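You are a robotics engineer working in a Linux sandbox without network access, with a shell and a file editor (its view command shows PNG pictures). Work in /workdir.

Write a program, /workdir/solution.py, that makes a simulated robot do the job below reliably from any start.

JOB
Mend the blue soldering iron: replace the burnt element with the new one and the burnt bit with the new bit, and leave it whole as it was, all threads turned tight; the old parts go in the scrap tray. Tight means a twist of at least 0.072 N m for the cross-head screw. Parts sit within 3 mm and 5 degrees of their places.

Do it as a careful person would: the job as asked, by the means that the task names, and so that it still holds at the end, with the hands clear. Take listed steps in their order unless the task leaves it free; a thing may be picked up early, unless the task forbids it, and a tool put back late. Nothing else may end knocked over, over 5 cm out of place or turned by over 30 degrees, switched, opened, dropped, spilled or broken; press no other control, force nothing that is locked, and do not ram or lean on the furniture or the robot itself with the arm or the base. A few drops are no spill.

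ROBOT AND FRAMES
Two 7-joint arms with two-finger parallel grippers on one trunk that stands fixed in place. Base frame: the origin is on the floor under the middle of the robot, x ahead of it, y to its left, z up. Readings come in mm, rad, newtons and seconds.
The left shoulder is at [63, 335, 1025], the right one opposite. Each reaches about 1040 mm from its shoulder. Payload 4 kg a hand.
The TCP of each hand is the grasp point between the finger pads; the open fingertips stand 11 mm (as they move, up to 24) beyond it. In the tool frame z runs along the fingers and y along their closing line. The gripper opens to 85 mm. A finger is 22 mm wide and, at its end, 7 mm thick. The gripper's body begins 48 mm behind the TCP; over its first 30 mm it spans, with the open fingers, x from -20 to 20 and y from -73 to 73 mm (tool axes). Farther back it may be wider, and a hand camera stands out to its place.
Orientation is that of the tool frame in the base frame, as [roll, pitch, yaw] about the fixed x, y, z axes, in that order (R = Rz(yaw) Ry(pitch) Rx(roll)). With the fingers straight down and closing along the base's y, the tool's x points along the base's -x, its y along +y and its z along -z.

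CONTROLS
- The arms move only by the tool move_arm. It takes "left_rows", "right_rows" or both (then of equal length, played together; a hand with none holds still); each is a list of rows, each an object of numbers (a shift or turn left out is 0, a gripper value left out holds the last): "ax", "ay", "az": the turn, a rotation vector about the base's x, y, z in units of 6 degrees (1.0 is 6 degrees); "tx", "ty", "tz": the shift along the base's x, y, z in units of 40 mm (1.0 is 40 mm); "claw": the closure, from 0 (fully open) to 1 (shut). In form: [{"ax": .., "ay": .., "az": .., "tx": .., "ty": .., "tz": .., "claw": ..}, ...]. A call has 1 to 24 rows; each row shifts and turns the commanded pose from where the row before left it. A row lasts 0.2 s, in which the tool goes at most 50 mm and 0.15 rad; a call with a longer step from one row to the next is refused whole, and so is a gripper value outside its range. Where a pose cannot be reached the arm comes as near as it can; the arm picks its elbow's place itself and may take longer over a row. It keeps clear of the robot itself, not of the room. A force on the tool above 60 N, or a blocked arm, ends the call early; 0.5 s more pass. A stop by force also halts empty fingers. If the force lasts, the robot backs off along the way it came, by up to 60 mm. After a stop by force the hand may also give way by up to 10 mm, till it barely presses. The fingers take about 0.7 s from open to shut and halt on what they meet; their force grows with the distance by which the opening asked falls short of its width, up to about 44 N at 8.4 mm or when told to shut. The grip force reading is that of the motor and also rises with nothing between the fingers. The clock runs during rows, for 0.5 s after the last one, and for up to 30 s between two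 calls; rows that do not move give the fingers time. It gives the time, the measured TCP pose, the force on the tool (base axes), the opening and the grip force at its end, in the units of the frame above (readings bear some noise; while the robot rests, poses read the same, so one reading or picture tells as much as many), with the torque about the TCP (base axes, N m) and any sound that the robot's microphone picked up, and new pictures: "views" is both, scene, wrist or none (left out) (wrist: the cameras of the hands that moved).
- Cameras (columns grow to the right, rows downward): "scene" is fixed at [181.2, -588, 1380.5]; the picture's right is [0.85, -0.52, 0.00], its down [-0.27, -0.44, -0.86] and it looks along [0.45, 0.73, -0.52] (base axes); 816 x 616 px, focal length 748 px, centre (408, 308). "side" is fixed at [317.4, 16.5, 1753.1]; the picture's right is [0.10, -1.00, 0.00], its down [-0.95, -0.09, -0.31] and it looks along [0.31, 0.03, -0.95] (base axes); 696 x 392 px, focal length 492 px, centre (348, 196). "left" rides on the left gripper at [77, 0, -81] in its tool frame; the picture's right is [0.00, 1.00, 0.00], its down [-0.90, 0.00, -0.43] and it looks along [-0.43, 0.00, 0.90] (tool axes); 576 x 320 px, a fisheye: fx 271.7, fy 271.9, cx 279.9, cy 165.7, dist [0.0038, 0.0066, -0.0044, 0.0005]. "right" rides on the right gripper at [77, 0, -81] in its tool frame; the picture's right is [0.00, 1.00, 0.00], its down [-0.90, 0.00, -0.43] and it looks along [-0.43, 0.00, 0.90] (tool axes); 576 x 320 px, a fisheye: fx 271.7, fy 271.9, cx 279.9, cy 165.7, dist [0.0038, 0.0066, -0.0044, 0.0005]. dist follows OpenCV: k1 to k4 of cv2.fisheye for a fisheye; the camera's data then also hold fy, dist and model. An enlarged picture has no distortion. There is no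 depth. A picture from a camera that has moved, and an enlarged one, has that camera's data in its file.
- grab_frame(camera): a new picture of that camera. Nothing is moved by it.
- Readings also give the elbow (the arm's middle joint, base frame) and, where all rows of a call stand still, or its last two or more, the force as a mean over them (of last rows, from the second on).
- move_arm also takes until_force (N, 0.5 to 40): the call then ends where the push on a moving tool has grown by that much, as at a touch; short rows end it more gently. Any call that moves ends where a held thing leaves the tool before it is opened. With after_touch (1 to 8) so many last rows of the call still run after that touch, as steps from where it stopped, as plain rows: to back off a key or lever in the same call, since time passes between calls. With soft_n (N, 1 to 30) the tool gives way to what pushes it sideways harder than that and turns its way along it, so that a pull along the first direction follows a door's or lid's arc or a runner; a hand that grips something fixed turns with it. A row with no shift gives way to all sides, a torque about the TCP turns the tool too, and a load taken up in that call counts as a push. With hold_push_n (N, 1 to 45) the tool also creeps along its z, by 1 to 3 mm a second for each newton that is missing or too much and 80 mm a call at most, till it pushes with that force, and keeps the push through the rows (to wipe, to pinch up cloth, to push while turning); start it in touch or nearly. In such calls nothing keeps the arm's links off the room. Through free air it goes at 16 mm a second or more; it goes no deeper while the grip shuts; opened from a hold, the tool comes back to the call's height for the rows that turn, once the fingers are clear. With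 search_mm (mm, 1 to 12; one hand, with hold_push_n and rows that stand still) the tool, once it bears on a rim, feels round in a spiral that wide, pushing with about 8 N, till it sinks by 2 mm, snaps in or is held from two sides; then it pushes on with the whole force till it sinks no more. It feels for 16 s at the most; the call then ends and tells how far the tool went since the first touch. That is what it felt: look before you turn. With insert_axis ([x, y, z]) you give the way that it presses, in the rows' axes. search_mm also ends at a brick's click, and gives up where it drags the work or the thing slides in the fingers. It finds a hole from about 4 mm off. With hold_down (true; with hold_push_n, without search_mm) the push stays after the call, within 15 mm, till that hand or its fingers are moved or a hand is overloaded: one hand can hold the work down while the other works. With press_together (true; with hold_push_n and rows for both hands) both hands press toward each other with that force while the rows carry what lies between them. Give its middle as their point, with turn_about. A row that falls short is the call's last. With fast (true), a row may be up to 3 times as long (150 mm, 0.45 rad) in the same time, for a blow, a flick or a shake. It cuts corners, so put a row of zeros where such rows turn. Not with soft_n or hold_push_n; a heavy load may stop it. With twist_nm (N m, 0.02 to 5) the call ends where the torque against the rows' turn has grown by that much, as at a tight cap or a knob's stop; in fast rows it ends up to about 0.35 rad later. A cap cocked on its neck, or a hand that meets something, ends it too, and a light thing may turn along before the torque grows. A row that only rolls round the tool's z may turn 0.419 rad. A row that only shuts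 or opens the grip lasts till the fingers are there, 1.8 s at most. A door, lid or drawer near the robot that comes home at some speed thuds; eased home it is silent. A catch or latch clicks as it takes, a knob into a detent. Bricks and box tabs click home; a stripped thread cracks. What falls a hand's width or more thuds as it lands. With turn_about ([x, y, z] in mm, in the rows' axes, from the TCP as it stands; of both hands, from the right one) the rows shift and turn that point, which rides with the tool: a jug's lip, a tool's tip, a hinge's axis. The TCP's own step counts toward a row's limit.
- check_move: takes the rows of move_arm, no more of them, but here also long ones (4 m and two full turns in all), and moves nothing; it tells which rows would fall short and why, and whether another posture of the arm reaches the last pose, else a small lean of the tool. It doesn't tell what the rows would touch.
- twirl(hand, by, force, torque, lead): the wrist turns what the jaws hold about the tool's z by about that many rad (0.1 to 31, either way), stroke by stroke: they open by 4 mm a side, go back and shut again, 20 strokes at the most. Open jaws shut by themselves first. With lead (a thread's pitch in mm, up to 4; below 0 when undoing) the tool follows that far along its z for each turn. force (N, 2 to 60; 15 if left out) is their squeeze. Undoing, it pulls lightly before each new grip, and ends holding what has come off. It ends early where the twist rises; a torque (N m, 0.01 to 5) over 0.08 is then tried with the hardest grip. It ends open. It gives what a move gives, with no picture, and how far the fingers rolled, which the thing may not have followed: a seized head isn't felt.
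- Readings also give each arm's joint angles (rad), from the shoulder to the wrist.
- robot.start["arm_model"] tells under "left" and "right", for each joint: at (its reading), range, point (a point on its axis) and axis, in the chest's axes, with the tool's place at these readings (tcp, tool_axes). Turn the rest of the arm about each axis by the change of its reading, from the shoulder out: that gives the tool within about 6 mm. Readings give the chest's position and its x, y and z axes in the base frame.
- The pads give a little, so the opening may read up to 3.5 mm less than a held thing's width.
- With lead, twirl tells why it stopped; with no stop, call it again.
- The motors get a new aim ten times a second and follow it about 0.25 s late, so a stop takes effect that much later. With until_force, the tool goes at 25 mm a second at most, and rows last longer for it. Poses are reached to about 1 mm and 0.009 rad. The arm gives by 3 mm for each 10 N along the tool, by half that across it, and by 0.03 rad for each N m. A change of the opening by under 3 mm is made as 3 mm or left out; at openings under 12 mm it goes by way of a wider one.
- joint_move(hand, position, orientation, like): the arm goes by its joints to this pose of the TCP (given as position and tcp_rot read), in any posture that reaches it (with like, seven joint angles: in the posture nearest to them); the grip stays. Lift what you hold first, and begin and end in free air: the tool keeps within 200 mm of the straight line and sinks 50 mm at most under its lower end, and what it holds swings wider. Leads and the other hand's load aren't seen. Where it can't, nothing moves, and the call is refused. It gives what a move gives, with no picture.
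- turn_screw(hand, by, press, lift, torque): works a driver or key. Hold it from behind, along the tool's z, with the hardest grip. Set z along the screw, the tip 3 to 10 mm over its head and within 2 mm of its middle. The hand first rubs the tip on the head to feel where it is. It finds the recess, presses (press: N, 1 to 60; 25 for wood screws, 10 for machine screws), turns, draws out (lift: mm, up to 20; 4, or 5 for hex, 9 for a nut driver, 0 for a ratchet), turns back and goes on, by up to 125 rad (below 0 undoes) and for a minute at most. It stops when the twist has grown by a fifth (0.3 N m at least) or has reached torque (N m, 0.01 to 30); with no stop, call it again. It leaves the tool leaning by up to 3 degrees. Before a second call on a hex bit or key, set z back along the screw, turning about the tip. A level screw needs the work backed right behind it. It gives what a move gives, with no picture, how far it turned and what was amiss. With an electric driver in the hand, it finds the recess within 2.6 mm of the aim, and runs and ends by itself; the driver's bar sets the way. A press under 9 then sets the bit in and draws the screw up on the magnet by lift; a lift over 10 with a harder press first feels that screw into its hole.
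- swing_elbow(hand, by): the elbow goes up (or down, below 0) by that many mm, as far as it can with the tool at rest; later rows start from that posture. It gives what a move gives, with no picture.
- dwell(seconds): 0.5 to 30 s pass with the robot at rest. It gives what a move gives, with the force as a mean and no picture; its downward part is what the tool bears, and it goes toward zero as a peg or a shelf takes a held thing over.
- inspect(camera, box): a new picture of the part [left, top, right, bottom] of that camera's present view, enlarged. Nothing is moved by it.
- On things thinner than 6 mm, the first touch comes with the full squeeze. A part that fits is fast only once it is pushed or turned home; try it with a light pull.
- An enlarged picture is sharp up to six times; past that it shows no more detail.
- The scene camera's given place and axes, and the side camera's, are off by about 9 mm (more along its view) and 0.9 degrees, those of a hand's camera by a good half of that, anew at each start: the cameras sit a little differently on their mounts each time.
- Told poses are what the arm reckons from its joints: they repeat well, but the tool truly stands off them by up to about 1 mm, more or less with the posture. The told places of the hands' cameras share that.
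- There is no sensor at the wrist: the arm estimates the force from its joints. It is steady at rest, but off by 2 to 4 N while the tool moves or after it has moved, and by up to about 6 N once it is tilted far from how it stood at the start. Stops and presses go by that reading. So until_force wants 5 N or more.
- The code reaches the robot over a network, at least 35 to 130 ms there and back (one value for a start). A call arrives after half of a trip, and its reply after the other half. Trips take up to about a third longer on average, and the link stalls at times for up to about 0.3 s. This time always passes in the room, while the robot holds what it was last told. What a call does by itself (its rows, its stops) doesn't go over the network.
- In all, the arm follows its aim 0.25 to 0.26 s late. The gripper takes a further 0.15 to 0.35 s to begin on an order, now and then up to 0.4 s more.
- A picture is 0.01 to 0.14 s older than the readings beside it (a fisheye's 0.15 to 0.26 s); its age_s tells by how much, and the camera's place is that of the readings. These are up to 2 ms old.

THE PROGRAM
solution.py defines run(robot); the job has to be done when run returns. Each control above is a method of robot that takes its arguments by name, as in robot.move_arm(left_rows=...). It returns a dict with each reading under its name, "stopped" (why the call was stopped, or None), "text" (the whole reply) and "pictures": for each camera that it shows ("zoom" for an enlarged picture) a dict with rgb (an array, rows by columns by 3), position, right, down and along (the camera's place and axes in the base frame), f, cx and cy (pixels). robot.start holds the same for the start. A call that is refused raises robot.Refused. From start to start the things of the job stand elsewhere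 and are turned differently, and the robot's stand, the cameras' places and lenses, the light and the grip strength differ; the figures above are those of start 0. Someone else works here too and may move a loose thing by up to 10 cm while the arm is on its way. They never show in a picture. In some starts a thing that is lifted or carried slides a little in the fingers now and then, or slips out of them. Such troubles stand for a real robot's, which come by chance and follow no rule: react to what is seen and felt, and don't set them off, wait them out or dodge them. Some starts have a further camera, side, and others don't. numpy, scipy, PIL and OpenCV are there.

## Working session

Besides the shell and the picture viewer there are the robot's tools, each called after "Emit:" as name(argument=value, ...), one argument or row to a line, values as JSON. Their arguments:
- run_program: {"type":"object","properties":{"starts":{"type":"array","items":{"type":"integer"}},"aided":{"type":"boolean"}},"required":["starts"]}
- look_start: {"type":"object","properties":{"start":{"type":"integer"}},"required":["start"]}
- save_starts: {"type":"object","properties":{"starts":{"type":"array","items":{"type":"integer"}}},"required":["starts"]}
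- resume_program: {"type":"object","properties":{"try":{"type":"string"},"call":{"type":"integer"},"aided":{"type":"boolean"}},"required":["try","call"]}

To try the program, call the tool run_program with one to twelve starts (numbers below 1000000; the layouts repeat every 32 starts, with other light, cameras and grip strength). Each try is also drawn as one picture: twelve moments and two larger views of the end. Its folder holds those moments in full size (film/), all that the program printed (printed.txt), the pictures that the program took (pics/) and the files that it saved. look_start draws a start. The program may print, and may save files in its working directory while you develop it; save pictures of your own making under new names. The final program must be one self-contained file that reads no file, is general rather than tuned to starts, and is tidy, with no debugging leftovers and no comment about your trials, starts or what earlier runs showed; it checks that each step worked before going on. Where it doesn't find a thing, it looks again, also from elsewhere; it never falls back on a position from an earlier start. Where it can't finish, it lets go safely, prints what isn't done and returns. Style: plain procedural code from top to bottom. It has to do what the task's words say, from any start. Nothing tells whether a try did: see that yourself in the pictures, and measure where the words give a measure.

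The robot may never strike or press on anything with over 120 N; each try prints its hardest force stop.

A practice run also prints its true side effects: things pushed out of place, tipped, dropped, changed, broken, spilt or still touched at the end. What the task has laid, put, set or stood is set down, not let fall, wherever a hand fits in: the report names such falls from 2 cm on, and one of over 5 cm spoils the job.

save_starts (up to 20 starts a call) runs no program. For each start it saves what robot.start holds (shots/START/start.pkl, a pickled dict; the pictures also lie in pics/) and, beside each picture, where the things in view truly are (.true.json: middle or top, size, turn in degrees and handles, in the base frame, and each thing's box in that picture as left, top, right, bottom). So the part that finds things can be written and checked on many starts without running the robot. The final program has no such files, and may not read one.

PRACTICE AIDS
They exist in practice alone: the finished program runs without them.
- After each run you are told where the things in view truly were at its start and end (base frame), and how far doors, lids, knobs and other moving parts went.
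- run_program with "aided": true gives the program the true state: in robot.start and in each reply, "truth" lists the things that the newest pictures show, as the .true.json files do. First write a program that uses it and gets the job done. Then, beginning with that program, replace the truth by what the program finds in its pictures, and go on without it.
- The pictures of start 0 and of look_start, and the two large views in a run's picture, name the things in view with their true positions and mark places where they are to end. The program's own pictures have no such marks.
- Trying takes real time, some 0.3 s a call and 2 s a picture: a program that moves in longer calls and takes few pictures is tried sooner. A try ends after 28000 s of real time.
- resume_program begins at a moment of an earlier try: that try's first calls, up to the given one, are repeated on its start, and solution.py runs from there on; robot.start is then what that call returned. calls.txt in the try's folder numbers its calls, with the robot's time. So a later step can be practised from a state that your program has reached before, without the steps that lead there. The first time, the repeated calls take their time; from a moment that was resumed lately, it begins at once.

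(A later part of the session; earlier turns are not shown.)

```bash
cd /workdir && cat src/p2.py src/p3.py src/p4.py
```

```text
# ---------------------------------------------------------------- the things' shapes

def rectangle(length, breadth, z, corner=0):
    x, y = length / 2, breadth / 2
    return ([((corner - x, s * y, z), (x - corner, s * y, z)) for s in (-1, 1)]
            + [((s * x, corner - y, z), (s * x, y - corner, z)) for s in (-1, 1)])


def ring(z, radius, bearings):
    return [(*(22 * heading(b))[:2], z, radius) for b in bearings]


# Colours as log(red / green), log(green / blue) and how far they may be off.
COLOURS = {"yellow": (0.21, 1.04, 0.5), "red": (0.7, 0.24, 0.33), "wood": (0.25, 0.45, 0.2), "orange": (0.42, 0.35, 0.2),
           "blue": (-0.3, -0.55, 0.48)}
# profile: the round wall as (z, radius); rims: circles as (x, y, z, radius); details: rims for a close fit; edges: lines;
# spot: a point near its middle; size: how far it reaches from there; grain: the size of its telling features;
# rests: ways to rest on the bench as (tilt, height of the spot, colour of the spot).
SHAPES = {
    "screw": {"profile": [(0, 2.5), (9.5, 2.5), (9.5, 4.5), (19, 4.5)], "rims": [(0, 0, 19, 3.7), (0, 0, 9.5, 4.5), (0, 0, 0, 2.2)],
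              "spot": (0, 0, 14), "size": 15, "grain": 1, "rests": [(90, 4.5, None)]},
    "head": {"rims": [(0, 0, 18.8, 2.8), (0, 0, 9.5, 4.5)]},
    "bit": {"profile": [(0, 4), (46.5, 4), (62, 0.8)], "rims": [(0, 0, 0, 4)],
            "spot": (0, 0, 50), "size": 45, "grain": 2.5, "rests": [(0, 50, None), (90, 4, None), (79, 8, None), (98, 3, None)]},
    "element": {"profile": [(0, 6), (11, 6), (11, 30), (12.5, 30), (12.5, 9.15), (99, 9.15)],
                "rims": [(0, 0, 0, 5.7), (0, 0, 12.5, 30), (0, 0, 99, 9.15)],
                "details": [(0, 0, 11, 30), (0, 0, 12.5, 9.15), (0, 0, 99, 4.4)] + ring(12.5, 2.9, range(0, 360, 60)),
                "spot": (0, 0, 50), "size": 55, "grain": 4.5, "rests": [(0, 50, None), (103.5, 20, None), (24, 48, None), (85, 34, None)]},
    "driver": {"profile": [(1, 7), (4, 12.5), (7, 15.3), (11, 16.3), (50, 16.3), (62, 15.3), (79, 12.4), (85, 12), (94.5, 13.1),
                           (97.5, 12.7), (100.5, 11.5), (103.1, 8), (104, 3), (188.5, 3), (188.5, 2.55), (200.5, 2.55), (204, 0.9)],
               "rims": [(0, 0, 16, 16.3), (0, 0, 79, 12.4), (0, 0, 101, 11), (0, 0, 188.5, 3), (0, 0, 204, 0.9)],
               "spot": (0, 0, 92), "size": 112, "grain": 5, "rests": [(91.8, 13, "orange")]},
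    "iron": {"profile": [(-14, 30), (-2, 30)], "rims": [(0, 0, -2, 30), (0, 0, -14, 30)],
             "spot": (0, 0, 0), "size": 40, "grain": 5, "rests": [(0, 142, None)]},
    "tray": {"edges": rectangle(160, 120, 25, 10), "spot": (0, 0, 4), "size": 100, "grain": 6, "rests": [(0, 4, "yellow")]},
    "rack": {"edges": rectangle(160, 50, 22), "rims": [(x, 0, 22, 2.7) for x in (-60, -30, 0)] + [(52, 0, 22, 7.1)],
             "spot": (15, 0, 22), "size": 90, "grain": 5, "rests": [(0, 22, "red")]},
    "spares": {"edges": rectangle(140, 50, 22), "rims": [(-30, 0, 22, 7.3), (45, 0, 22, 5)],
               "spot": (0, 0, 22), "size": 75, "grain": 5, "rests": [(0, 22, "wood")]},
    "leaflet": {},
    "pivot": {},
    "pad": {"edges": [((0, y, -15), (0, y, 15)) for y in (-2.5, 2.5)] + [((0, -2, z), (0, 2, z)) for z in (-17, 17)] * 2},
}
SMALL = ("screw", "bit")
THICKNESS = {"screw": 9, "bit": 8, "element": 18, "driver": 27}
# Room that a thing takes up: walls from a to b in its frame, their half width and their height above the line.
BULK = {
    "screw": [((0, 0, 3), (0, 0, 15), 4.5, 4)],
    "bit": [((0, 0, 4), (0, 0, 58), 4, 4)],
    "element": [((0, 0, 9), (0, 0, 90), 11, 9)] + [((0, 0, 11), 21 * heading(b) + 11 * UP, 9, 1) for b in range(0, 360, 45)],
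    "driver": [((0, 0, 17), (0, 0, 87), 17, 17), ((0, 0, 100), (0, 0, 201), 3, 3)],
    "iron": [((0, 0, 0), (0, 0, 0), 30, 0), ((32, -8, 0), (32, 8, 0), 11, -78), ((0, -20, 0), (0, -36, 0), 8, -78)]
    + [((x, -32, 0), (x, 32, 0), 27, -136) for x in (-10, 15, 40)],
    "leaflet": [((x, -300, 0), (x, 140, 0), 25, top) for x, top in ((25, 25), (37, 60), (57, 140), (100, 267))],
    "tray": [(a, b, 3, 28) for a, b in rectangle(154, 114, 0)],
    "rack": [((-55, 0, 0), (55, 0, 0), 24, 22)] + [(a, b, 7, 22) for a, b in rectangle(144, 34, 0)],
    "spares": [((-45, 0, 0), (45, 0, 0), 24, 22)] + [(a, b, 7, 22) for a, b in rectangle(124, 34, 0)],
}
# Flat tops that a loose part may come to rest on: middle and half size in the thing's frame, height over the bench.
TOPS = {"iron": ((15, 0), (50, 55), 6), "tray": ((0, 0), (77, 57), 4), "rack": ((0, 0), (80, 25), 22),
        "spares": ((0, 0), (70, 25), 22)}


# ---------------------------------------------------------------- pictures

MOUNT = np.array([77.0, 0, -81]), about(Y, -25.42) @ about(UP, 90)


def snap(hand, box):
    """An enlarged picture from a hand's camera, taken at rest."""
    time.sleep(0.3)
    picture = call("inspect", camera=hand, box=[int(v) for v in box])["pictures"]["zoom"]
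    return {"hand": hand, "tool": pose(hand), "posture": reading(hand, "joint angles"), "opening": width(hand), "box": box,
            "rgb": picture["rgb"], "f": picture["f"], "centre": np.array([picture["cx"], picture["cy"]]) - 0.5}


def look(hand, point, reach):
    """A picture of all that lies within reach of a point."""
    seen = place(invert(join(pose(hand), state["mounts"][hand])), point)
    aside = np.hypot(*seen[:2]) + 1e-6
    middle = 272 * np.arctan2(aside, seen[2]) * seen[:2] / aside + (280, 166)
    half = np.clip(272 * reach / np.linalg.norm(seen), 27, 159)
    middle = np.clip(middle, (half + 90, half), (470 - half, 320 - half))
    return snap(hand, np.r_[middle - half, middle + half])


def camera(view):
    return join(view["tool"], state["mounts"][view["hand"]])


def project(view, points):
    seen = place(invert(camera(view)), points)
    return seen[..., :2] / np.maximum(seen[..., 2:], 1) * view["f"] + view["centre"]


def on_level(view, pixels, height):
    """Where the rays through pixels come down to a height."""
    eye, facing = camera(view)
    ways = np.concatenate([(pixels - view["centre"]) / view["f"], np.ones_like(pixels[..., :1])], -1) @ facing.T
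    return eye + ways * (height - eye[2]) / np.minimum(ways[..., 2:], -0.01)


# ---------------------------------------------------------------- fitting shapes to pictures

@functools.lru_cache(None)
def sample_shape(kind, spacing):
    """Points and tangents on a shape's edges; heights, radii and slopes on its round wall."""
    shape = SHAPES[kind]
    points, tangents, wall = [np.empty((0, 3))], [np.empty((0, 3))], [np.empty((0, 3))]
    for x, y, z, radius in shape.get("rims", []) + (shape.get("details", []) if spacing < 4 else []):
        angles = np.linspace(0, 2 * np.pi, int(6 * radius / spacing + 12 / max(spacing, 2)), endpoint=False)
        out = np.c_[np.cos(angles), np.sin(angles), 0 * angles]
        points.append(out * radius + (x, y, z))
        tangents.append(np.cross(UP, out))
    for a, b in np.array(shape.get("edges", ()), float):
        points.append(np.linspace(a, b, 2 * int(np.linalg.norm(b - a) / spacing) + 3)[1::2])
        tangents.append(unit(b - a) + 0 * points[-1])
    profile = np.array(shape.get("profile", ()), float)
    for a, b in zip(profile, profile[1:]):
        if b[0] - a[0] > 2.5:
            steps = np.linspace(a, b, 2 * int((b[0] - a[0] + 4) / spacing) + 3)[1::2]
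            wall.append(np.c_[steps, np.full(len(steps), (b[1] - a[1]) / (b[0] - a[0]))])
    return np.vstack(points), np.vstack(tangents), np.vstack(wall).T


def outline(view, kind, positions, axes, spacing):
    """For many poses of a shape: the points of its edges and silhouette, their pixels and the lines' normals there."""
    points, tangents, (z, radius, slope) = sample_shape(kind, spacing)
    eye = ((camera(view)[0] - positions)[:, None] @ axes)[:, 0]
    cosine = (radius - slope * (z - eye[:, 2:])) / np.hypot(eye[:, :1], eye[:, 1:2])
    points, tangents = [np.tile(points, (len(eye), 1, 1))], [np.tile(tangents, (len(eye), 1, 1))]
    for sign in (-1, 1):
        angle = np.arctan2(eye[:, 1:2], eye[:, :1]) + sign * np.arccos(np.clip(cosine, -1, 1))
        out = np.stack([np.cos(angle), np.sin(angle), 0 * angle], -1)
        points.append(out * radius[:, None] + z[:, None] * UP)
        tangents.append((out * slope[:, None] + UP) * (np.abs(cosine) < 0.9)[..., None])
    points = np.concatenate(points, 1) @ np.swapaxes(axes, 1, 2) + positions[:, None]
    pixels = project(view, points)
    along = project(view, points + np.concatenate(tangents, 1) @ np.swapaxes(axes, 1, 2)) - pixels
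    return points, pixels, along[..., ::-1] * (1, -1) / (np.linalg.norm(along, axis=-1, keepdims=True) + 1e-6)


def behind_fingers(view, points):
    start = place(invert(view["tool"]), points)
    way = state["mounts"][view["hand"]][0] - start
    tip, half = fingertip(view["opening"]), view["opening"] / 2
    hidden = np.zeros(points.shape[:-1], bool)
    for low, high in (((-11.6, half + 1, tip - 39), (11.6, half + 9, tip - 1)), ((-11.6, half + 8, tip - 39), (11.6, half + 17, tip - 7)),
                      ((-21, half + 1, -90), (21, 76, tip - 39)), ((-38, 0, -120), (38, 45, -55))):
        for mirror in ((1, 1, 1), (1, -1, 1)):
            cuts = (np.array([low, high])[:, None] * mirror - start.reshape(-1, 3)) / (way.reshape(-1, 3) + 1e-9)
            hidden |= (np.maximum(cuts.min(0).max(1), 0) < np.minimum(cuts.max(0).min(1), 1)).reshape(hidden.shape)
    return hidden


def behind_part(view, points, kind, frame):
    if kind in ("rack", "spares"):
        return (np.abs(place(invert(frame), points)) < (68, 24, 21.5)).all(1)
    if "profile" not in SHAPES[kind]:
        return np.zeros(len(points), bool)
    z, radius = np.array(SHAPES[kind]["profile"], float).T
    start = place(invert(frame), points)
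    way = place(invert(frame), camera(view)[0]) - start
    nearest = np.maximum(-(start * way)[:, :2].sum(1) / (way * way)[:, :2].sum(1), 0.003)
    shares = np.c_[(z - start[:, 2:]) / way[:, 2:], nearest]
    limit = np.c_[np.tile(radius, (len(points), 1)), np.interp(start[:, 2] + nearest * way[:, 2], z, radius, 0, 0)]
    out = np.linalg.norm(start[:, None, :2] + shares[..., None] * way[:, None, :2], axis=-1)
    return ((out < limit - 0.3) & (shares > 0.002) & (shares < 1)).any(1)


def sample(image, pixels):
    flat = np.resize(np.clip(pixels, -9, 9999).astype(np.float32), (pixels.size // 2000 + 1, 1000, 2))
    values = cv2.remap(image, flat, None, cv2.INTER_LINEAR).reshape(-1, image.shape[2])
    return values[:pixels.size // 2].reshape(pixels.shape[:-1] + image.shape[2:])


def doubled(normals):
    return np.stack([normals[..., 0] ** 2 - normals[..., 1] ** 2, 2 * normals[..., 0] * normals[..., 1]], -1)


def blurred(view, blur):
    return cv2.GaussianBlur(view["rgb"].astype(np.float32), (0, 0), float(np.clip(blur, 1, 15)))


def edge_map(view, blur):
    """The direction of the picture's edges as a doubled angle, at a blur of so many pixels."""
    blur = 1.4 ** round(np.log(np.clip(blur, 1, 15)) / np.log(1.4))
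    if blur not in view:
        gy, gx = np.gradient(np.sqrt(blurred(view, blur) + 10) * blur, axis=(0, 1))
        view[blur] = np.dstack([(gx * gx - gy * gy).sum(2), 2 * (gx * gy).sum(2)]) / ((gx * gx + gy * gy).sum(2, keepdims=True) + 0.5)
    return view[blur]


def carried(parts, frame):
    """The parts, moved as one body till the first has that pose."""
    return [(parts[0][0], frame)] + [(kind, join(frame, join(invert(parts[0][1]), own))) for kind, own in parts[1:]]


def fit(views, parts, spread, move):
    """Better a move of the parts, so that their outline lies on the edges in the views; gives what refine gives."""
    origin = parts[0][1]
    others = [(kind_of(name), frame) for name, frame in things.items()]
    others += [(kind_of(name), join(pose(hand), grasp)) for hand, (name, grasp) in held.items()]
    others = [(kind, frame) for kind, frame in others if all(kind != k or np.linalg.norm(frame[0] - f[0]) > 25 for k, f in parts)]
    for reach in np.geomspace(1.5, 0.35, 6):
        frame = join(origin, (move[:3], turn(move[3:])))
        moved = carried(parts, frame)
        rates, offsets, weights, scales, shares = [], [], [], [], []
        for view in views:
            lines = [outline(view, kind, f[0][None], f[1][None], 1.5) for kind, f in moved]
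            points, pixels, normals = (np.vstack([line[k][0] for line in lines]) for k in range(3))
            shown = normals.any(1) & (pixels > 5).all(1) & (pixels < np.array(view["rgb"].shape[1::-1]) - 6).all(1)
            if parts[0][0] != "pad":
                shown &= ~behind_fingers(view, points)
            for kind, f in moved + others:
                shown &= ~behind_part(view, points, kind, f)
            points, pixels, normals = points[shown], pixels[shown], normals[shown]
            if len(points) < 8:
                continue
            eye, facing = camera(view)
            zoom = view["f"] / ((points - eye) @ facing[:, 2])
            push = np.c_[normals, -((pixels - view["centre"]) * normals).sum(1) / view["f"]] @ facing.T
            offset, weight = nearest_edges(view, pixels, normals, max(2, reach * zoom.mean()))
            rates.append(np.c_[push @ origin[1], np.cross(points - frame[0], push) @ origin[1]])
            offsets.append(offset / zoom)
            weights.append(weight)
            scales.append(np.maximum(0.2, 0.8 / zoom))
            shares.append(1 / (np.linalg.norm(pixels[:, None] - pixels, axis=2) < 0.8 * zoom).sum(1))      # lines that overlap count once
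        if not rates:
            return origin, 0
        rates, offsets, weights, scales, shares = map(np.concatenate, (rates, offsets, weights, scales, shares))
        step = np.zeros(6)
        for scale in np.geomspace(reach, reach / 4, 5):
            trust = weights / (1 + ((offsets - rates @ step) / np.maximum(scale, scales)) ** 2) ** 2 / (4 * scales) ** 2
            step = np.linalg.solve(rates.T @ (rates * trust[:, None]) + np.diag(spread ** -2), rates.T @ (trust * offsets) - move / spread ** 2)
        move = move + step
    agree = (shares * weights) @ (np.abs(offsets - rates @ step) < 1.5 * scales)
    return join(origin, (move[:3], turn(move[3:]))), agree / max(shares.sum() + 10, 0.25 * len(shown))


def nearest_edges(view, pixels, normals, reach):
    """How far the best edge lies from each pixel along its normal, and how clear it is."""
    image, edges = blurred(view, 1), edge_map(view, 1)
    steps = np.arange(-reach - 1, reach + 1.01, 0.5)
    across = pixels[:, None] + normals[:, None] * steps[:, None]
    cut = sum(sample(image, across + k * normals[:, None, ::-1] * (1, -1)) for k in (-1.5, 0, 1.5)) / 3
    slope = np.linalg.norm(cut[:, 2:] - cut[:, :-2], axis=2) / np.sqrt(cut[:, 1:-1].mean(2) + 10)
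    peak = (slope[:, 1:-1] >= slope[:, 2:]) & (slope[:, 1:-1] > slope[:, :-2])
    merit = np.sqrt(slope[:, 1:-1]) * peak * np.exp(-(steps[2:-2] / reach) ** 2)
    best, each = merit.argmax(1) + 1, np.arange(len(pixels))
    a, b, c = (slope[each, best + k] for k in (-1, 0, 1))
    offset = steps[best + 1] + np.clip(0.25 * (a - c) / np.minimum(a - 2 * b + c, -1e-6), -0.25, 0.25)
    straight = (unit(sample(edges, across[each, best + 1]) + 1e-9) * doubled(normals)).sum(1) > 0.7
    return offset, np.clip(b / 0.8, 0, 1) * peak.any(1) * straight


def rate_poses(views, parts, positions, axes, slack, spacing):
    """How well edges run along the parts' outlines, to within slack, for many poses of the first part."""
    score = np.zeros(len(positions))
    for view in views:
        seen = np.flatnonzero((np.abs(project(view, positions) - 288) < 288 + 1e9 * (len(positions) < 999)).all(1))
        for some in np.array_split(seen, len(seen) // 3000 + 1) if len(seen) else ():
            edges = edge_map(view, 0.6 * slack * view["f"] / np.linalg.norm(positions[seen[::50]] - camera(view)[0], axis=1).mean())
            for kind, (offset, turned) in carried(parts, (np.zeros(3), np.eye(3))):
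                _, pixels, normals = outline(view, kind, positions[some] + axes[some] @ offset, axes[some] @ turned, spacing)
                score[some] += (sample(edges, pixels) * doubled(normals)).sum((1, 2))
    return score


def refine(views, parts, spread):
    """Move parts as one body, by about spread (mm and degrees, in the first part's axes), onto the edges in the views.

    Gives the first part's pose and the share of the visible outline that lies on edges.
    """
    origin, dice = parts[0][1], np.random.default_rng(0)
    spread = np.maximum(spread, 1e-3) * np.repeat([1, np.pi / 180], 3)
    moves, stride = np.zeros((1, 6)), 1.0
    for slack in np.geomspace(max(spread[:3].max() / 2, 0.6), 0.5, 3):
        moves = np.vstack([moves, moves[dice.integers(len(moves), size=500)] + dice.normal(size=(500, 6)) * stride])
        shifts, turns = np.split(moves * spread, 2, 1)
        score = rate_poses(views, parts, place(origin, shifts), origin[1] @ turn(turns), slack, max(3, 2 * slack))
        moves = moves[np.argsort(0.01 * score.max() * (moves ** 2).sum(1) - score)[:15]]
        stride *= 0.4
    return fit(views, parts, spread, moves[0] * spread)


def rate_colour(views, points, colour, blur):
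    """Above 0 where the views mostly show that colour."""
    score = np.zeros(len(points))
    for view in views:
        rgb = sample(blurred(view, blur * view["f"] / np.linalg.norm(points - camera(view)[0], axis=1).mean()), project(view, points))
        off = np.linalg.norm(-np.diff(np.log(rgb + 5)) - COLOURS[colour][:2], axis=1) / COLOURS[colour][2]
        score += np.maximum(1 - off ** 2, -0.3) * (rgb.min(1) > 0) * ~behind_fingers(view, points)
    return score


def changes(before, view):
    """Where a view shows something that an earlier one from the same pose did not, the known things aside."""
    pixels = np.dstack(np.meshgrid(*map(np.arange, view["rgb"].shape[1::-1])))
    earlier = project(before, on_level(view, pixels, state["bench"]))
    now, then = np.log(blurred(view, 1) + 10), np.log(sample(blurred(before, 1), earlier) + 10)
    then += np.median(now - then, (0, 1))
    then += cv2.GaussianBlur(np.clip(now - then, -0.15, 0.15), (0, 0), 10)      # shade and glare
    slack = np.ones((5, 5))
    new = np.maximum(now - cv2.dilate(then, slack), cv2.erode(then, slack) - now).max(2) > 0.1
    unmoved = [name for name in TOPS.keys() & things.keys() if close(things[name], state["first places"][name], 6, 4)]
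    levels = np.array([on_level(view, pixels[2::4, 2::4], state["bench"] + rise) for rise in np.linspace(2, 16, 24) ** 2])
    off_iron = levels - things["iron"][0]
    known = gaps(levels, 0, unmoved + group("iron") + ["leaflet"], bench=False) < 2
    known |= (np.linalg.norm(off_iron[..., :2], axis=-1) < 34) & (off_iron[..., 2] > -20)
    known = known.any(0) | behind_fingers(view, levels[0]) | (levels[0, ..., 0] < BENCH_EDGE)
    known = cv2.resize(cv2.dilate(known.astype(np.uint8), np.ones((3, 3))), new.shape[::-1])
    return (new & (known == 0) & (earlier > 5).all(2) & (earlier < np.array(new.shape[::-1]) - 6).all(2)).astype(np.uint8)


def rate_change(clue, points):
    """1 for the points that lie where a view, the clue, shows something new, else 0."""
    if not clue:
        return np.ones(points.shape[:-1])
    return sample(np.float32(cv2.dilate(clue["changes"], np.ones((7, 7))))[..., None], project(clue, points))[..., 0]


@functools.lru_cache(None)
def screw_surface():
    """Points on a screw, about its middle; their normals; and whether they are on the thread."""
    profile = np.array([(0, 0), (0, 2.4), (9.5, 2.4), (9.5, 4.5), (18, 4.5), (19, 3.5), (19, 2.8), (16, 0)])
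    out = np.array([heading(degrees) for degrees in range(0, 360, 5)])
    rings = [(z, radius, *unit(b - a)) for a, b in zip(profile, profile[1:])
             for z, radius in np.linspace(a, b, int(3 * np.linalg.norm(b - a)) + 2)]
    z, radius, rise, spread = np.repeat(rings, len(out), 0).T[..., None]
    out = np.tile(out, (len(rings), 1))
    return out * radius + (z - 9.5) * UP, out * rise - spread * UP, ((z < 9.5) & (rise > 0)).ravel()


def screw_image(axes, way):
    """How grey a screw looks from a direction, cast on the level of its middle at a pixel to the mm; and its mask."""
    points, normals, thread = screw_surface()
    points, halfway = points @ axes.T, unit(way + UP) @ axes
    facing = normals @ halfway
    facing[thread] = np.hypot(np.maximum(facing[thread], 0), 0.9 * halfway[2])
    grey = np.clip((facing - 0.6) / 0.3, -0.25, 1) * np.where(thread, 0.72, 1)
    order = np.argsort(points @ way)
    columns, rows = np.clip(2 * (points - np.outer(points[:, 2], way / way[2]))[order, :2] + 41, 0, 81).astype(int).T
    image = np.zeros((82, 82, 2), np.float32)
    image[rows, columns] = np.c_[grey[order], np.ones_like(grey)]
    image, cover = cv2.split(cv2.resize(cv2.GaussianBlur(image, (0, 0), 1.2), (41, 41), interpolation=cv2.INTER_AREA))
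    return image, cv2.dilate((cover > 0.3).astype(np.uint8), cv2.getStructuringElement(cv2.MORPH_ELLIPSE, (9, 9)))


def match_screw(views, grid, free):
    """The likeliest pose of a loose screw on the free places of a grid, and its quality.

    Its edges are too faint to go by: only the faces that mirror the ceiling are grey, the others mirror the bench.
    """
    inner, found = np.s_[20:-20, 20:-20], []
    for tilt, height, yaws in ((0, 9.5, [0]), (180, 9.5, [0]), (90, 4.5, range(0, 360, 6))):
        middles = grid + height * UP
        greys = [np.sqrt(sample(blurred(view, 1), project(view, middles))) @ np.float32((-0.6, 0, 1)) for view in views]
        for axes in (about(UP, yaw) @ about(Y, tilt) for yaw in yaws):
            score = 0
            for view, grey in zip(views, greys):
                image, mask = screw_image(axes, unit(camera(view)[0] - grid.mean((0, 1))))
                match = cv2.matchTemplate(grey, image, cv2.TM_CCOEFF_NORMED, mask=mask)
                score += np.where(np.abs(match) < 0.99, match, 0) * (free & (grey != 0))[inner]
            found.append((score.max() / len(views) - 0.15, middles[inner].reshape(-1, 3)[score.argmax()], axes))
    quality, middle, axes = max(found, key=lambda each: each[0])
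    axes = axes if abs(axes[2, 2]) < 0.7 else about(Y, 180)     # upright, it is gripped low whichever end is up
    return (middle - 9.5 * axes[:, 2], axes), quality


def refine_loose(views, parts, spread):
    """Refine the pose of a thing that rests on the bench, turning it about its middle.

    A lying bit's flanks mirror the bench, so its edges at a coarser blur count for its quality too.
    """
    kind, frame = parts[0]
    body = [("pivot", join(frame, (np.array(SHAPES[kind]["spot"]), np.eye(3)))), *parts]
    pivot, quality = refine(views, body, spread)
    frame = carried(body, pivot)[1][1]
    if kind == "bit":
        coarse = rate_poses(views, parts, frame[0][None], frame[1][None], 2, 2.5)[0] / len(views) / 65
        quality = max(quality, (quality + coarse) / 2)
    return frame, quality


def search(views, parts, middle, reach, clue=None):
    """Find parts, the first of which rests on the bench within reach (x, y) of middle; gives its pose and the fit's quality.

    Other known things of the same shape are passed over. With a clue, the part has to lie where that shows something new.
    """
    kind, shape = parts[0][0], SHAPES[parts[0][0]]
    spot, grain, found = np.array(shape["spot"], float), shape["grain"], [(None, 0)]
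    reach = np.add(reach, 20 * (kind == "screw"))
    grid = np.dstack(np.meshgrid(*[np.arange(m - r, m + r, grain) for m, r in zip(middle, reach)], [state["bench"]]))
    for name in TOPS.keys() & things.keys() if kind in THICKNESS else ():
        offset, half, top = TOPS[name]
        grid[(np.abs(place(invert(things[name]), grid)[..., :2] - offset) < half).all(2), 2] += top * (kind != "element" or top < 10)
    free = (grid[..., 0] > BENCH_EDGE) & (rate_change(clue, grid + 5 * UP) > 0)
    for name, frame in things.items():
        if kind_of(name) == kind and frame is not parts[0][1]:
            free &= np.linalg.norm((grid - place(frame, spot))[..., :2], axis=2) > min(0.6 * shape["size"], 50)
    if kind == "screw":
        return match_screw(views, grid, free)
    for tilt, height, colour in shape["rests"]:
        if kind == "element" and max(quality for _, quality in found) > 0.65:
            break
        anchors = grid[free] + height * UP
        if colour:
            score = rate_colour(views, anchors, colour, grain / 3)
            anchors = anchors[np.argsort(-score)[:min(3000, (score > 0).sum())]]
        notch = 100 * grain / shape["size"]
        yaws = np.arange(0, 360, notch / (np.sin(np.radians(tilt)) or 1)) if colour or tilt else (0, 60)
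        axes = np.tile([about(UP, yaw) @ about(Y, tilt) for yaw in yaws], (len(anchors), 1, 1))
        positions = np.repeat(anchors, len(yaws), 0) - axes @ spot
        if clue:
            cover = sum(rate_change(clue, positions + z * axes[:, :, 2]) for z in np.linspace(2, 1.1 * spot[2], 10))
            positions, axes = (each[cover >= max(cover.max(initial=0) - 1, 5)] for each in (positions, axes))
        keep = np.argsort(-rate_poses(views, parts, positions, axes, grain, 4 * grain))[:2000]
        positions, axes = positions[keep], axes[keep]
        score = rate_poses(views, parts, positions, axes, 0.8 * grain, grain)
        for _ in range(min(6, len(score))):
            guess = positions[score.argmax()], axes[score.argmax()]
            score[np.linalg.norm(positions - guess[0], axis=1) + 30 * np.linalg.norm(axes - guess[1], axis=(1, 2)) < 5 * grain] = -1e9
            near = sorted(views, key=lambda view: np.abs(project(view, place(guess, spot)) - (288, 230)).max())[:3]
            spread = (2, grain / 1.5, 5, notch / 2, 4, 0) if tilt else (grain / 1.5, grain / 1.5, 2, 0, 0, 15 if "profile" in shape else 3)
            found.append(refine_loose(near, carried(parts, guess), spread))
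            if "edges" in shape:        # it looks much the same from both ends
                found.append(refine(near, carried(parts, spun(found[-1][0], 180)), (1, 1, 1, 0, 0, 1)))
    return max(found, key=lambda each: each[1])
```

```bash
cd /workdir && cat src/p5.py src/p6.py
```

```text
# ---------------------------------------------------------------- calibrating the hands' cameras

def bench_matches(views):
    """Spots of the bench's grain that two views share, as (view, pixels, view, pixels)."""
    sift, found, pairs = cv2.SIFT_create(3000, contrastThreshold=0.005), [], []
    grid = np.dstack(np.meshgrid(np.arange(380, 880.0), np.arange(-650, 650.0), [state["bench"]]))
    for view in views:
        pixels = project(view, grid).astype(np.float32)
        flat = cv2.remap(cv2.cvtColor(view["rgb"], cv2.COLOR_RGB2GRAY), pixels, None, cv2.INTER_LINEAR)
        inside = (pixels > 5).all(2) & (pixels < (570, 350)).all(2)
        keys, marks = sift.detectAndCompute(flat, inside.astype(np.uint8))
        spots = np.array([key.pt for key in keys]).reshape(-1, 2)
        if len(spots) > 15:
            found.append((view, spots, marks, project(view, np.c_[spots, 0 * spots[:, 0]] + grid[0, 0])))
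    for a, b in itertools.combinations(found, 2):
        near = (np.linalg.norm(a[1][:, None] - b[1], axis=2) < 60).astype(np.uint8)
        same = [(m[0].queryIdx, m[0].trainIdx) for m in cv2.BFMatcher().knnMatch(a[2], b[2], 2, mask=near)
                if len(m) == 2 and m[0].distance < 0.7 * m[1].distance]
        if len(same) > 15:
            i, j = np.array(same).T
            good = cv2.findHomography(a[1][i], b[1][j], cv2.RANSAC, 1.0)[1].ravel() > 0
            if good.sum() > 15:
                pairs.append((a[0], a[3][i[good]], b[0], b[3][j[good]]))
    return pairs


def find_pads(view):
    """Where the middle of the finger pads is seen, in the camera's axes, and where it is, in the tool's."""
    middle = np.array([11, 0, fingertip(view["opening"]) - 20.5])
    frame = join(view["tool"], (middle, np.eye(3)))
    parts = [("pad", shifted(frame, frame[1][:, 1] * s * (view["opening"] / 2 + 4.1))) for s in (-1, 1)]
    found, quality = refine([view], parts, (1.5, 1, 3, 0, 0, 0))
    return place(invert(camera(view)), frame[0] + found[0] - parts[0][1][0]), middle, quality


def calibrate(hand, views, pad_views):
    """Find how the camera sits on the hand, from the bench's grain and the finger pads; gives the bench's height."""
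    pairs, pads = bench_matches(views), []
    if len(pairs) < 3:
        raise Failed("the %s camera could not be calibrated" % hand)

    def misfit(x):
        mount = state["mounts"][hand] = MOUNT[0] + x[:3], about(x[3:6], 1) @ MOUNT[1]
        grain = [(on_level(a, p, x[6]) - on_level(b, q, x[6])).ravel() * (200 / (200 + len(p))) for a, p, b, q in pairs]
        fingers = [np.tile(place(mount, seen) - middle, 100) for seen, middle, quality in pads if quality > 0.35]
        return np.concatenate(grain + fingers + [x[:3] / 3])

    x = np.r_[np.zeros(6), state["bench"]]
    for _ in range(3):
        x = least_squares(misfit, x, loss="soft_l1", f_scale=0.5).x
        misfit(x)
        pads[:] = [find_pads(view) for view in pad_views]
    return x[6]


# ---------------------------------------------------------------- finding the things

SCREWS = {"first screw": 180, "second screw": 300, "third screw": 60}       # their bearings on the iron
# Feet of the parts in their hosts' frames; the iron's origin is the middle of the flange's top.
ELEMENT_SEAT, BIT_SEAT, SPARE_BIT_SEAT = (0, 0, -12.5), (0, 0, 64), (45, 0, 6)
TIGHT, LOOSE = -9.5, -4.5
LEAFLET_GAP = 225       # the leaflet leans at least so far behind the iron
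WORK_AREA = (620, 0), (215, 520)
OVERVIEWS = ((600, 250, 1100, 170, 5), (500, 230, 1080, 170, 30), (470, 70, 1120, 180, 25), (580, 330, 1080, 90, 25),
             (560, 260, 1090, 20, 0))


def upright(point):
    return np.array(point, float), np.eye(3)


def screw_seat(name, height):
    return upright(22 * heading(SCREWS[name]) + height * UP)


def put_on(name, host, seat):
    things[name], hosts[name] = join(things[host], seat), host


def group(name):
    """The names of a thing's host and of all that sits on it, the host first."""
    host = hosts.get(name, name)
    return [host] + [guest for guest in things if hosts.get(guest) == host]


def parts_of(names):
    return [(kind_of(name), things[name]) for name in names]


def middle_of(name):
    return place(things[name], SHAPES[kind_of(name)]["spot"])


def move_group(names, frame):
    things.update(zip(names, [own for _, own in carried(parts_of(names), frame)]))


def overviews(hand, askew=0):
    views = []
    park(other_hand(hand))
    for x, y, z, side, tilt in OVERVIEWS:
        begin_route(hand, [[(np.array([x, y * SIDE[hand], z], float), tool_axes(side * SIDE[hand] + askew, tilt))]], width(hand))
        views.append(snap(hand, (120, 0, 440, 320)))
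    park(hand)
    return views


def survey():
    """Calibrate both cameras and find all the things of the job."""
    views, heights = [], []
    for hand in HANDS:
        own = overviews(hand)
        pad_views = [snap(hand, (130, 180, 430, 320))]
        set_fingers(hand, 8)
        pad_views.append(snap(hand, (230, 180, 330, 280)))
        set_fingers(hand, 85)
        heights.append(calibrate(hand, own, pad_views))
        views += own
    state["bench"], stations[:] = np.mean(heights), views
    guests = {"iron": {"old element": upright(ELEMENT_SEAT), "old bit": upright(BIT_SEAT),
                       **{name: screw_seat(name, TIGHT) for name in SCREWS}},
              "spares": {"new bit": upright(SPARE_BIT_SEAT)}}
    for name in ("iron", "tray", "rack", "spares", "driver", "new element"):
        parts = [(kind_of(name), upright((0, 0, 0)))] + [(kind_of(guest), seat) for guest, seat in guests.get(name, {}).items()]
        frame, quality = search(views, parts, *WORK_AREA)
        if quality < 0.5:
            views += overviews("left", 25) + overviews("right", 25)
            frame, quality = search(views, parts, *WORK_AREA)
        if quality < 0.45:
            raise Failed("the %s was not found" % name)
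        things[name] = frame
        for guest, seat in guests.get(name, {}).items():
            put_on(guest, name, seat)
    things["leaflet"] = upright((*things["iron"][0][:2] + (LEAFLET_GAP, 0), state["bench"]))
    record_bench()


def record_bench():
    """Take views of the bench and of the iron's stand from closer by; a dropped part is found by what changes in them."""
    state["first places"] = dict(things)
    for hand in HANDS:
        for spot in (500, 400), (730, 400), (730, 170), (500, 170):
            stations.extend(look_over(hand, np.multiply(spot, (1, SIDE[hand])), 240, 250, [25]))
        for side in (70, 145):
            stations.extend(look_over(hand, things["iron"][0][:2] + 35 * heading(side * SIDE[hand])[:2], 200, 250, [55], side * SIDE[hand]))


def iron_is_bare(view):
    """Whether the iron shows its blue top, with no element on it."""
    points = place(things["iron"], [18 * heading(degrees) for degrees in range(0, 360, 15)])
    return rate_colour([view], points, "blue", 1).sum() > 0


def sight(hand, name, rise=0):
    """Measure where a thing's host stands now; gives the view if it was seen. On the iron it looks so high up."""
    names = group(name)
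    parts, shape = parts_of(names), SHAPES[kind_of(names[0])]
    enough = 0.38 if lies(things[names[0]]) else 0.45
    middle = middle_of(names[0])
    if names[0] == "iron":
        view = look(hand, middle + (10 + rise / 2) * UP, 45 + 0.6 * rise)
        frame, quality = refine([view], parts[:1] if iron_is_bare(view) else parts, (2, 2, 2, 0, 0, 0.7))
    else:
        small, lean = parts[0][0] in SMALL, 2 * (parts[0][1][1][2, 2] < 0.9)
        view = look(hand, middle, shape["size"] + (30 if small else 70))
        near = refine_loose([view], parts, (2, 2, 2, lean, lean, 10 if "profile" in shape else 2))
        far = search([view], parts, middle[:2], [7 if small else 110] * 2)
        frame, quality = far if far[1] > near[1] + 0.05 else near
        if shape is SHAPES["element"] and quality > enough:
            frame = refine([view], carried(parts, frame), (0, 0, 0, 0, 0, 30))[0]
        if "edges" in shape and names != ["rack"] and frame[1][:, 0] @ parts[0][1][1][:, 0] < 0:
            frame, quality = refine([view], carried(parts, spun(frame, 180)), (1, 1, 1, 0, 0, 1))
    if quality < enough:
        return None
    move_group(names, frame)
    return view


def seen_at(view, name):
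    """Whether a part is seen where it should sit on its host; its pose is brought up to date."""
    frame, quality = refine([view], parts_of([name]), (0.7, 0.7, 1.5, 0.7, 0.7, 2 if kind_of(name) == "element" else 0))
    seen = quality > 0.3 and not (hosts[name] == "iron" and iron_is_bare(view))
    if seen:
        things[name] = frame
    return seen


def confirm(hand, name, rise=0):
    """Look for a thing where it should be, also from higher up, else search the bench; tell whether it was there."""
    for attempt in range(3):
        if attempt:
            shift_by(hand, 30 * UP - 15 * pose(hand)[1][:, 2], step=10, until_force=10)
        view = sight(hand, name, rise)
        if name not in hosts and kind_of(name) in SMALL:
            return True     # it was found from other sides, and the grip will tell
        if view and (name not in hosts or seen_at(view, name)):
            return True
    lost = name if view else group(name)[0]
    if lost == "iron":
        raise Failed("the iron is not seen")
    hunt(lost, things[lost][0])
    return False


def look_over(hand, spot, height, reach, tilts, toward=180):
    """Views of all within reach of a spot on the bench, with the wrist toward a bearing, if there is room."""
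    target, views = np.array([*spot, state["bench"]]), []
    asides, rises = np.array(list(itertools.product(range(-165, 180, 15), (0, 60, 130)))).T
    park(other_hand(hand))
    for tilt in tilts:
        routes = [[backed((target, tool_axes(toward + aside, tilt)), height + rise)] for aside, rise in zip(asides, rises)]
        eyes = np.array([place(tool, MOUNT[0]) for tool, in routes])
        hidden = np.min([gaps(target + share * (eyes - target), 0) for share in np.linspace(0.3, 0.8, 11)], 0) < 5
        with contextlib.suppress(NoWay):
            begin_route(hand, routes, width(hand), extra=np.abs(asides) / 25 + rises / 60 + 3 * hidden)
            if hand not in held and width(hand) < 80:
                set_fingers(hand, 85)
            views.append(look(hand, target, reach))
    return views


def suspects(shape, place_lost):
    """Look again from the stations, the nearest first; gives the middle, the reach and the view of each new patch."""
    def distance(view):
        return np.linalg.norm(on_level(view, view["centre"], state["bench"])[:2] - place_lost[:2]) + camera(view)[0][2]

    for station in sorted(stations, key=distance):
        hand, patches = station["hand"], []
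        park(other_hand(hand))
        if not travel(hand, station["posture"]) or move_to(hand, station["tool"], until_force=10):
            continue
        if hand not in held and width(hand) < 80:
            set_fingers(hand, 85)
        view = snap(hand, station["box"])
        view["changes"] = changes(station, view)
        count, labels = cv2.connectedComponents(cv2.dilate(view["changes"], np.ones((9, 9))))
        for label in range(1, count):
            points = on_level(view, np.argwhere(labels * view["changes"] == label)[:, ::-1], state["bench"] + 5)[:, :2]
            low, high = points.min(0), points.max(0)
            area = len(points) * (np.linalg.norm(camera(view)[0] - (*low, state["bench"])) / view["f"]) ** 2
            if area > shape["size"] ** 2 / 25 and (np.abs(low + high) / 2 < (980, 640)).all():
                patches.append(((low + high) / 2, np.minimum((high - low) / 2 + 4 * shape["grain"], 130), view))
        yield from sorted(patches, key=lambda patch: np.linalg.norm(patch[0] - place_lost[:2]))


def over_tray(points):
    return (np.abs(place(invert(things["tray"]), points)[..., :2]) < (79, 59)).all()


def sightings(name, parts, place_lost):
    """Look closely at all that is new on the bench, last at the scrap, and where the thing was; gives what search gives."""
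    kind, shape, passed, last = parts[0][0], SHAPES[parts[0][0]], [], []
    tilts = ((25, 55), (10, 45), (35, 62))[state["vain hunts"] % 3]

    def examine(middle, reach, clue):
        views = next((views for other, size, views in passed if (np.abs(middle - other) + reach < size + 12).all()), None)
        if not views:
            toward = bearing(camera(clue)[0][:2] - middle - (30, 0)) if clue else 180
            views = look_over(HANDS[bool(middle[1] < 0)], middle, 170 if kind in SMALL else 270, reach.max() + shape["size"], tilts, toward)
            passed.append((middle, reach, views))
        return search(views, parts, middle, reach, clue if kind in SMALL else None) if views else (None, 0)

    for patch in suspects(shape, place_lost):
        if "tray" not in things or not over_tray((*patch[0], 0)):
            yield examine(*patch)
        elif not name.startswith("new"):
            last.append(patch)
    for patch in last + [(place_lost[:2], np.array([110, 110]), None)] * (kind not in SMALL):
        yield examine(*patch)


def hunt(name, place_lost=(*WORK_AREA[0], 0)):
    """Find a thing anywhere on the bench."""
    names = [name] if name in hosts else group(name)
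    likely, sure = (0.3, 0.5) if kind_of(name) in SMALL else (0.38, 0.44)
    best = None, likely
    last_known = {each: things.pop(each) for each in names if each in things}
    parts = [(kind_of(each), last_known.get(each, upright(place_lost))) for each in names]
    try:
        for found in sightings(name, parts, place_lost):
            best = max(best, found, key=lambda each: each[1])
            if best[1] > sure:
                break
    finally:
        things.update(last_known)
    state["vain hunts"] += best[1] <= sure      # the next one looks from other sides
    if best[0] is None:
        raise Failed("the %s was not found again" % name)
    hosts.pop(name, None)
    things.update(zip(names, [own for _, own in carried(parts, best[0])]))
    beyond = np.clip(middle_of(name)[0] + 14 - things["leaflet"][0][0], 0, 50)
    things["leaflet"] = shifted(things["leaflet"], beyond * X)      # it cannot stand where the thing lies
    for hand in HANDS:
        park(hand)
```

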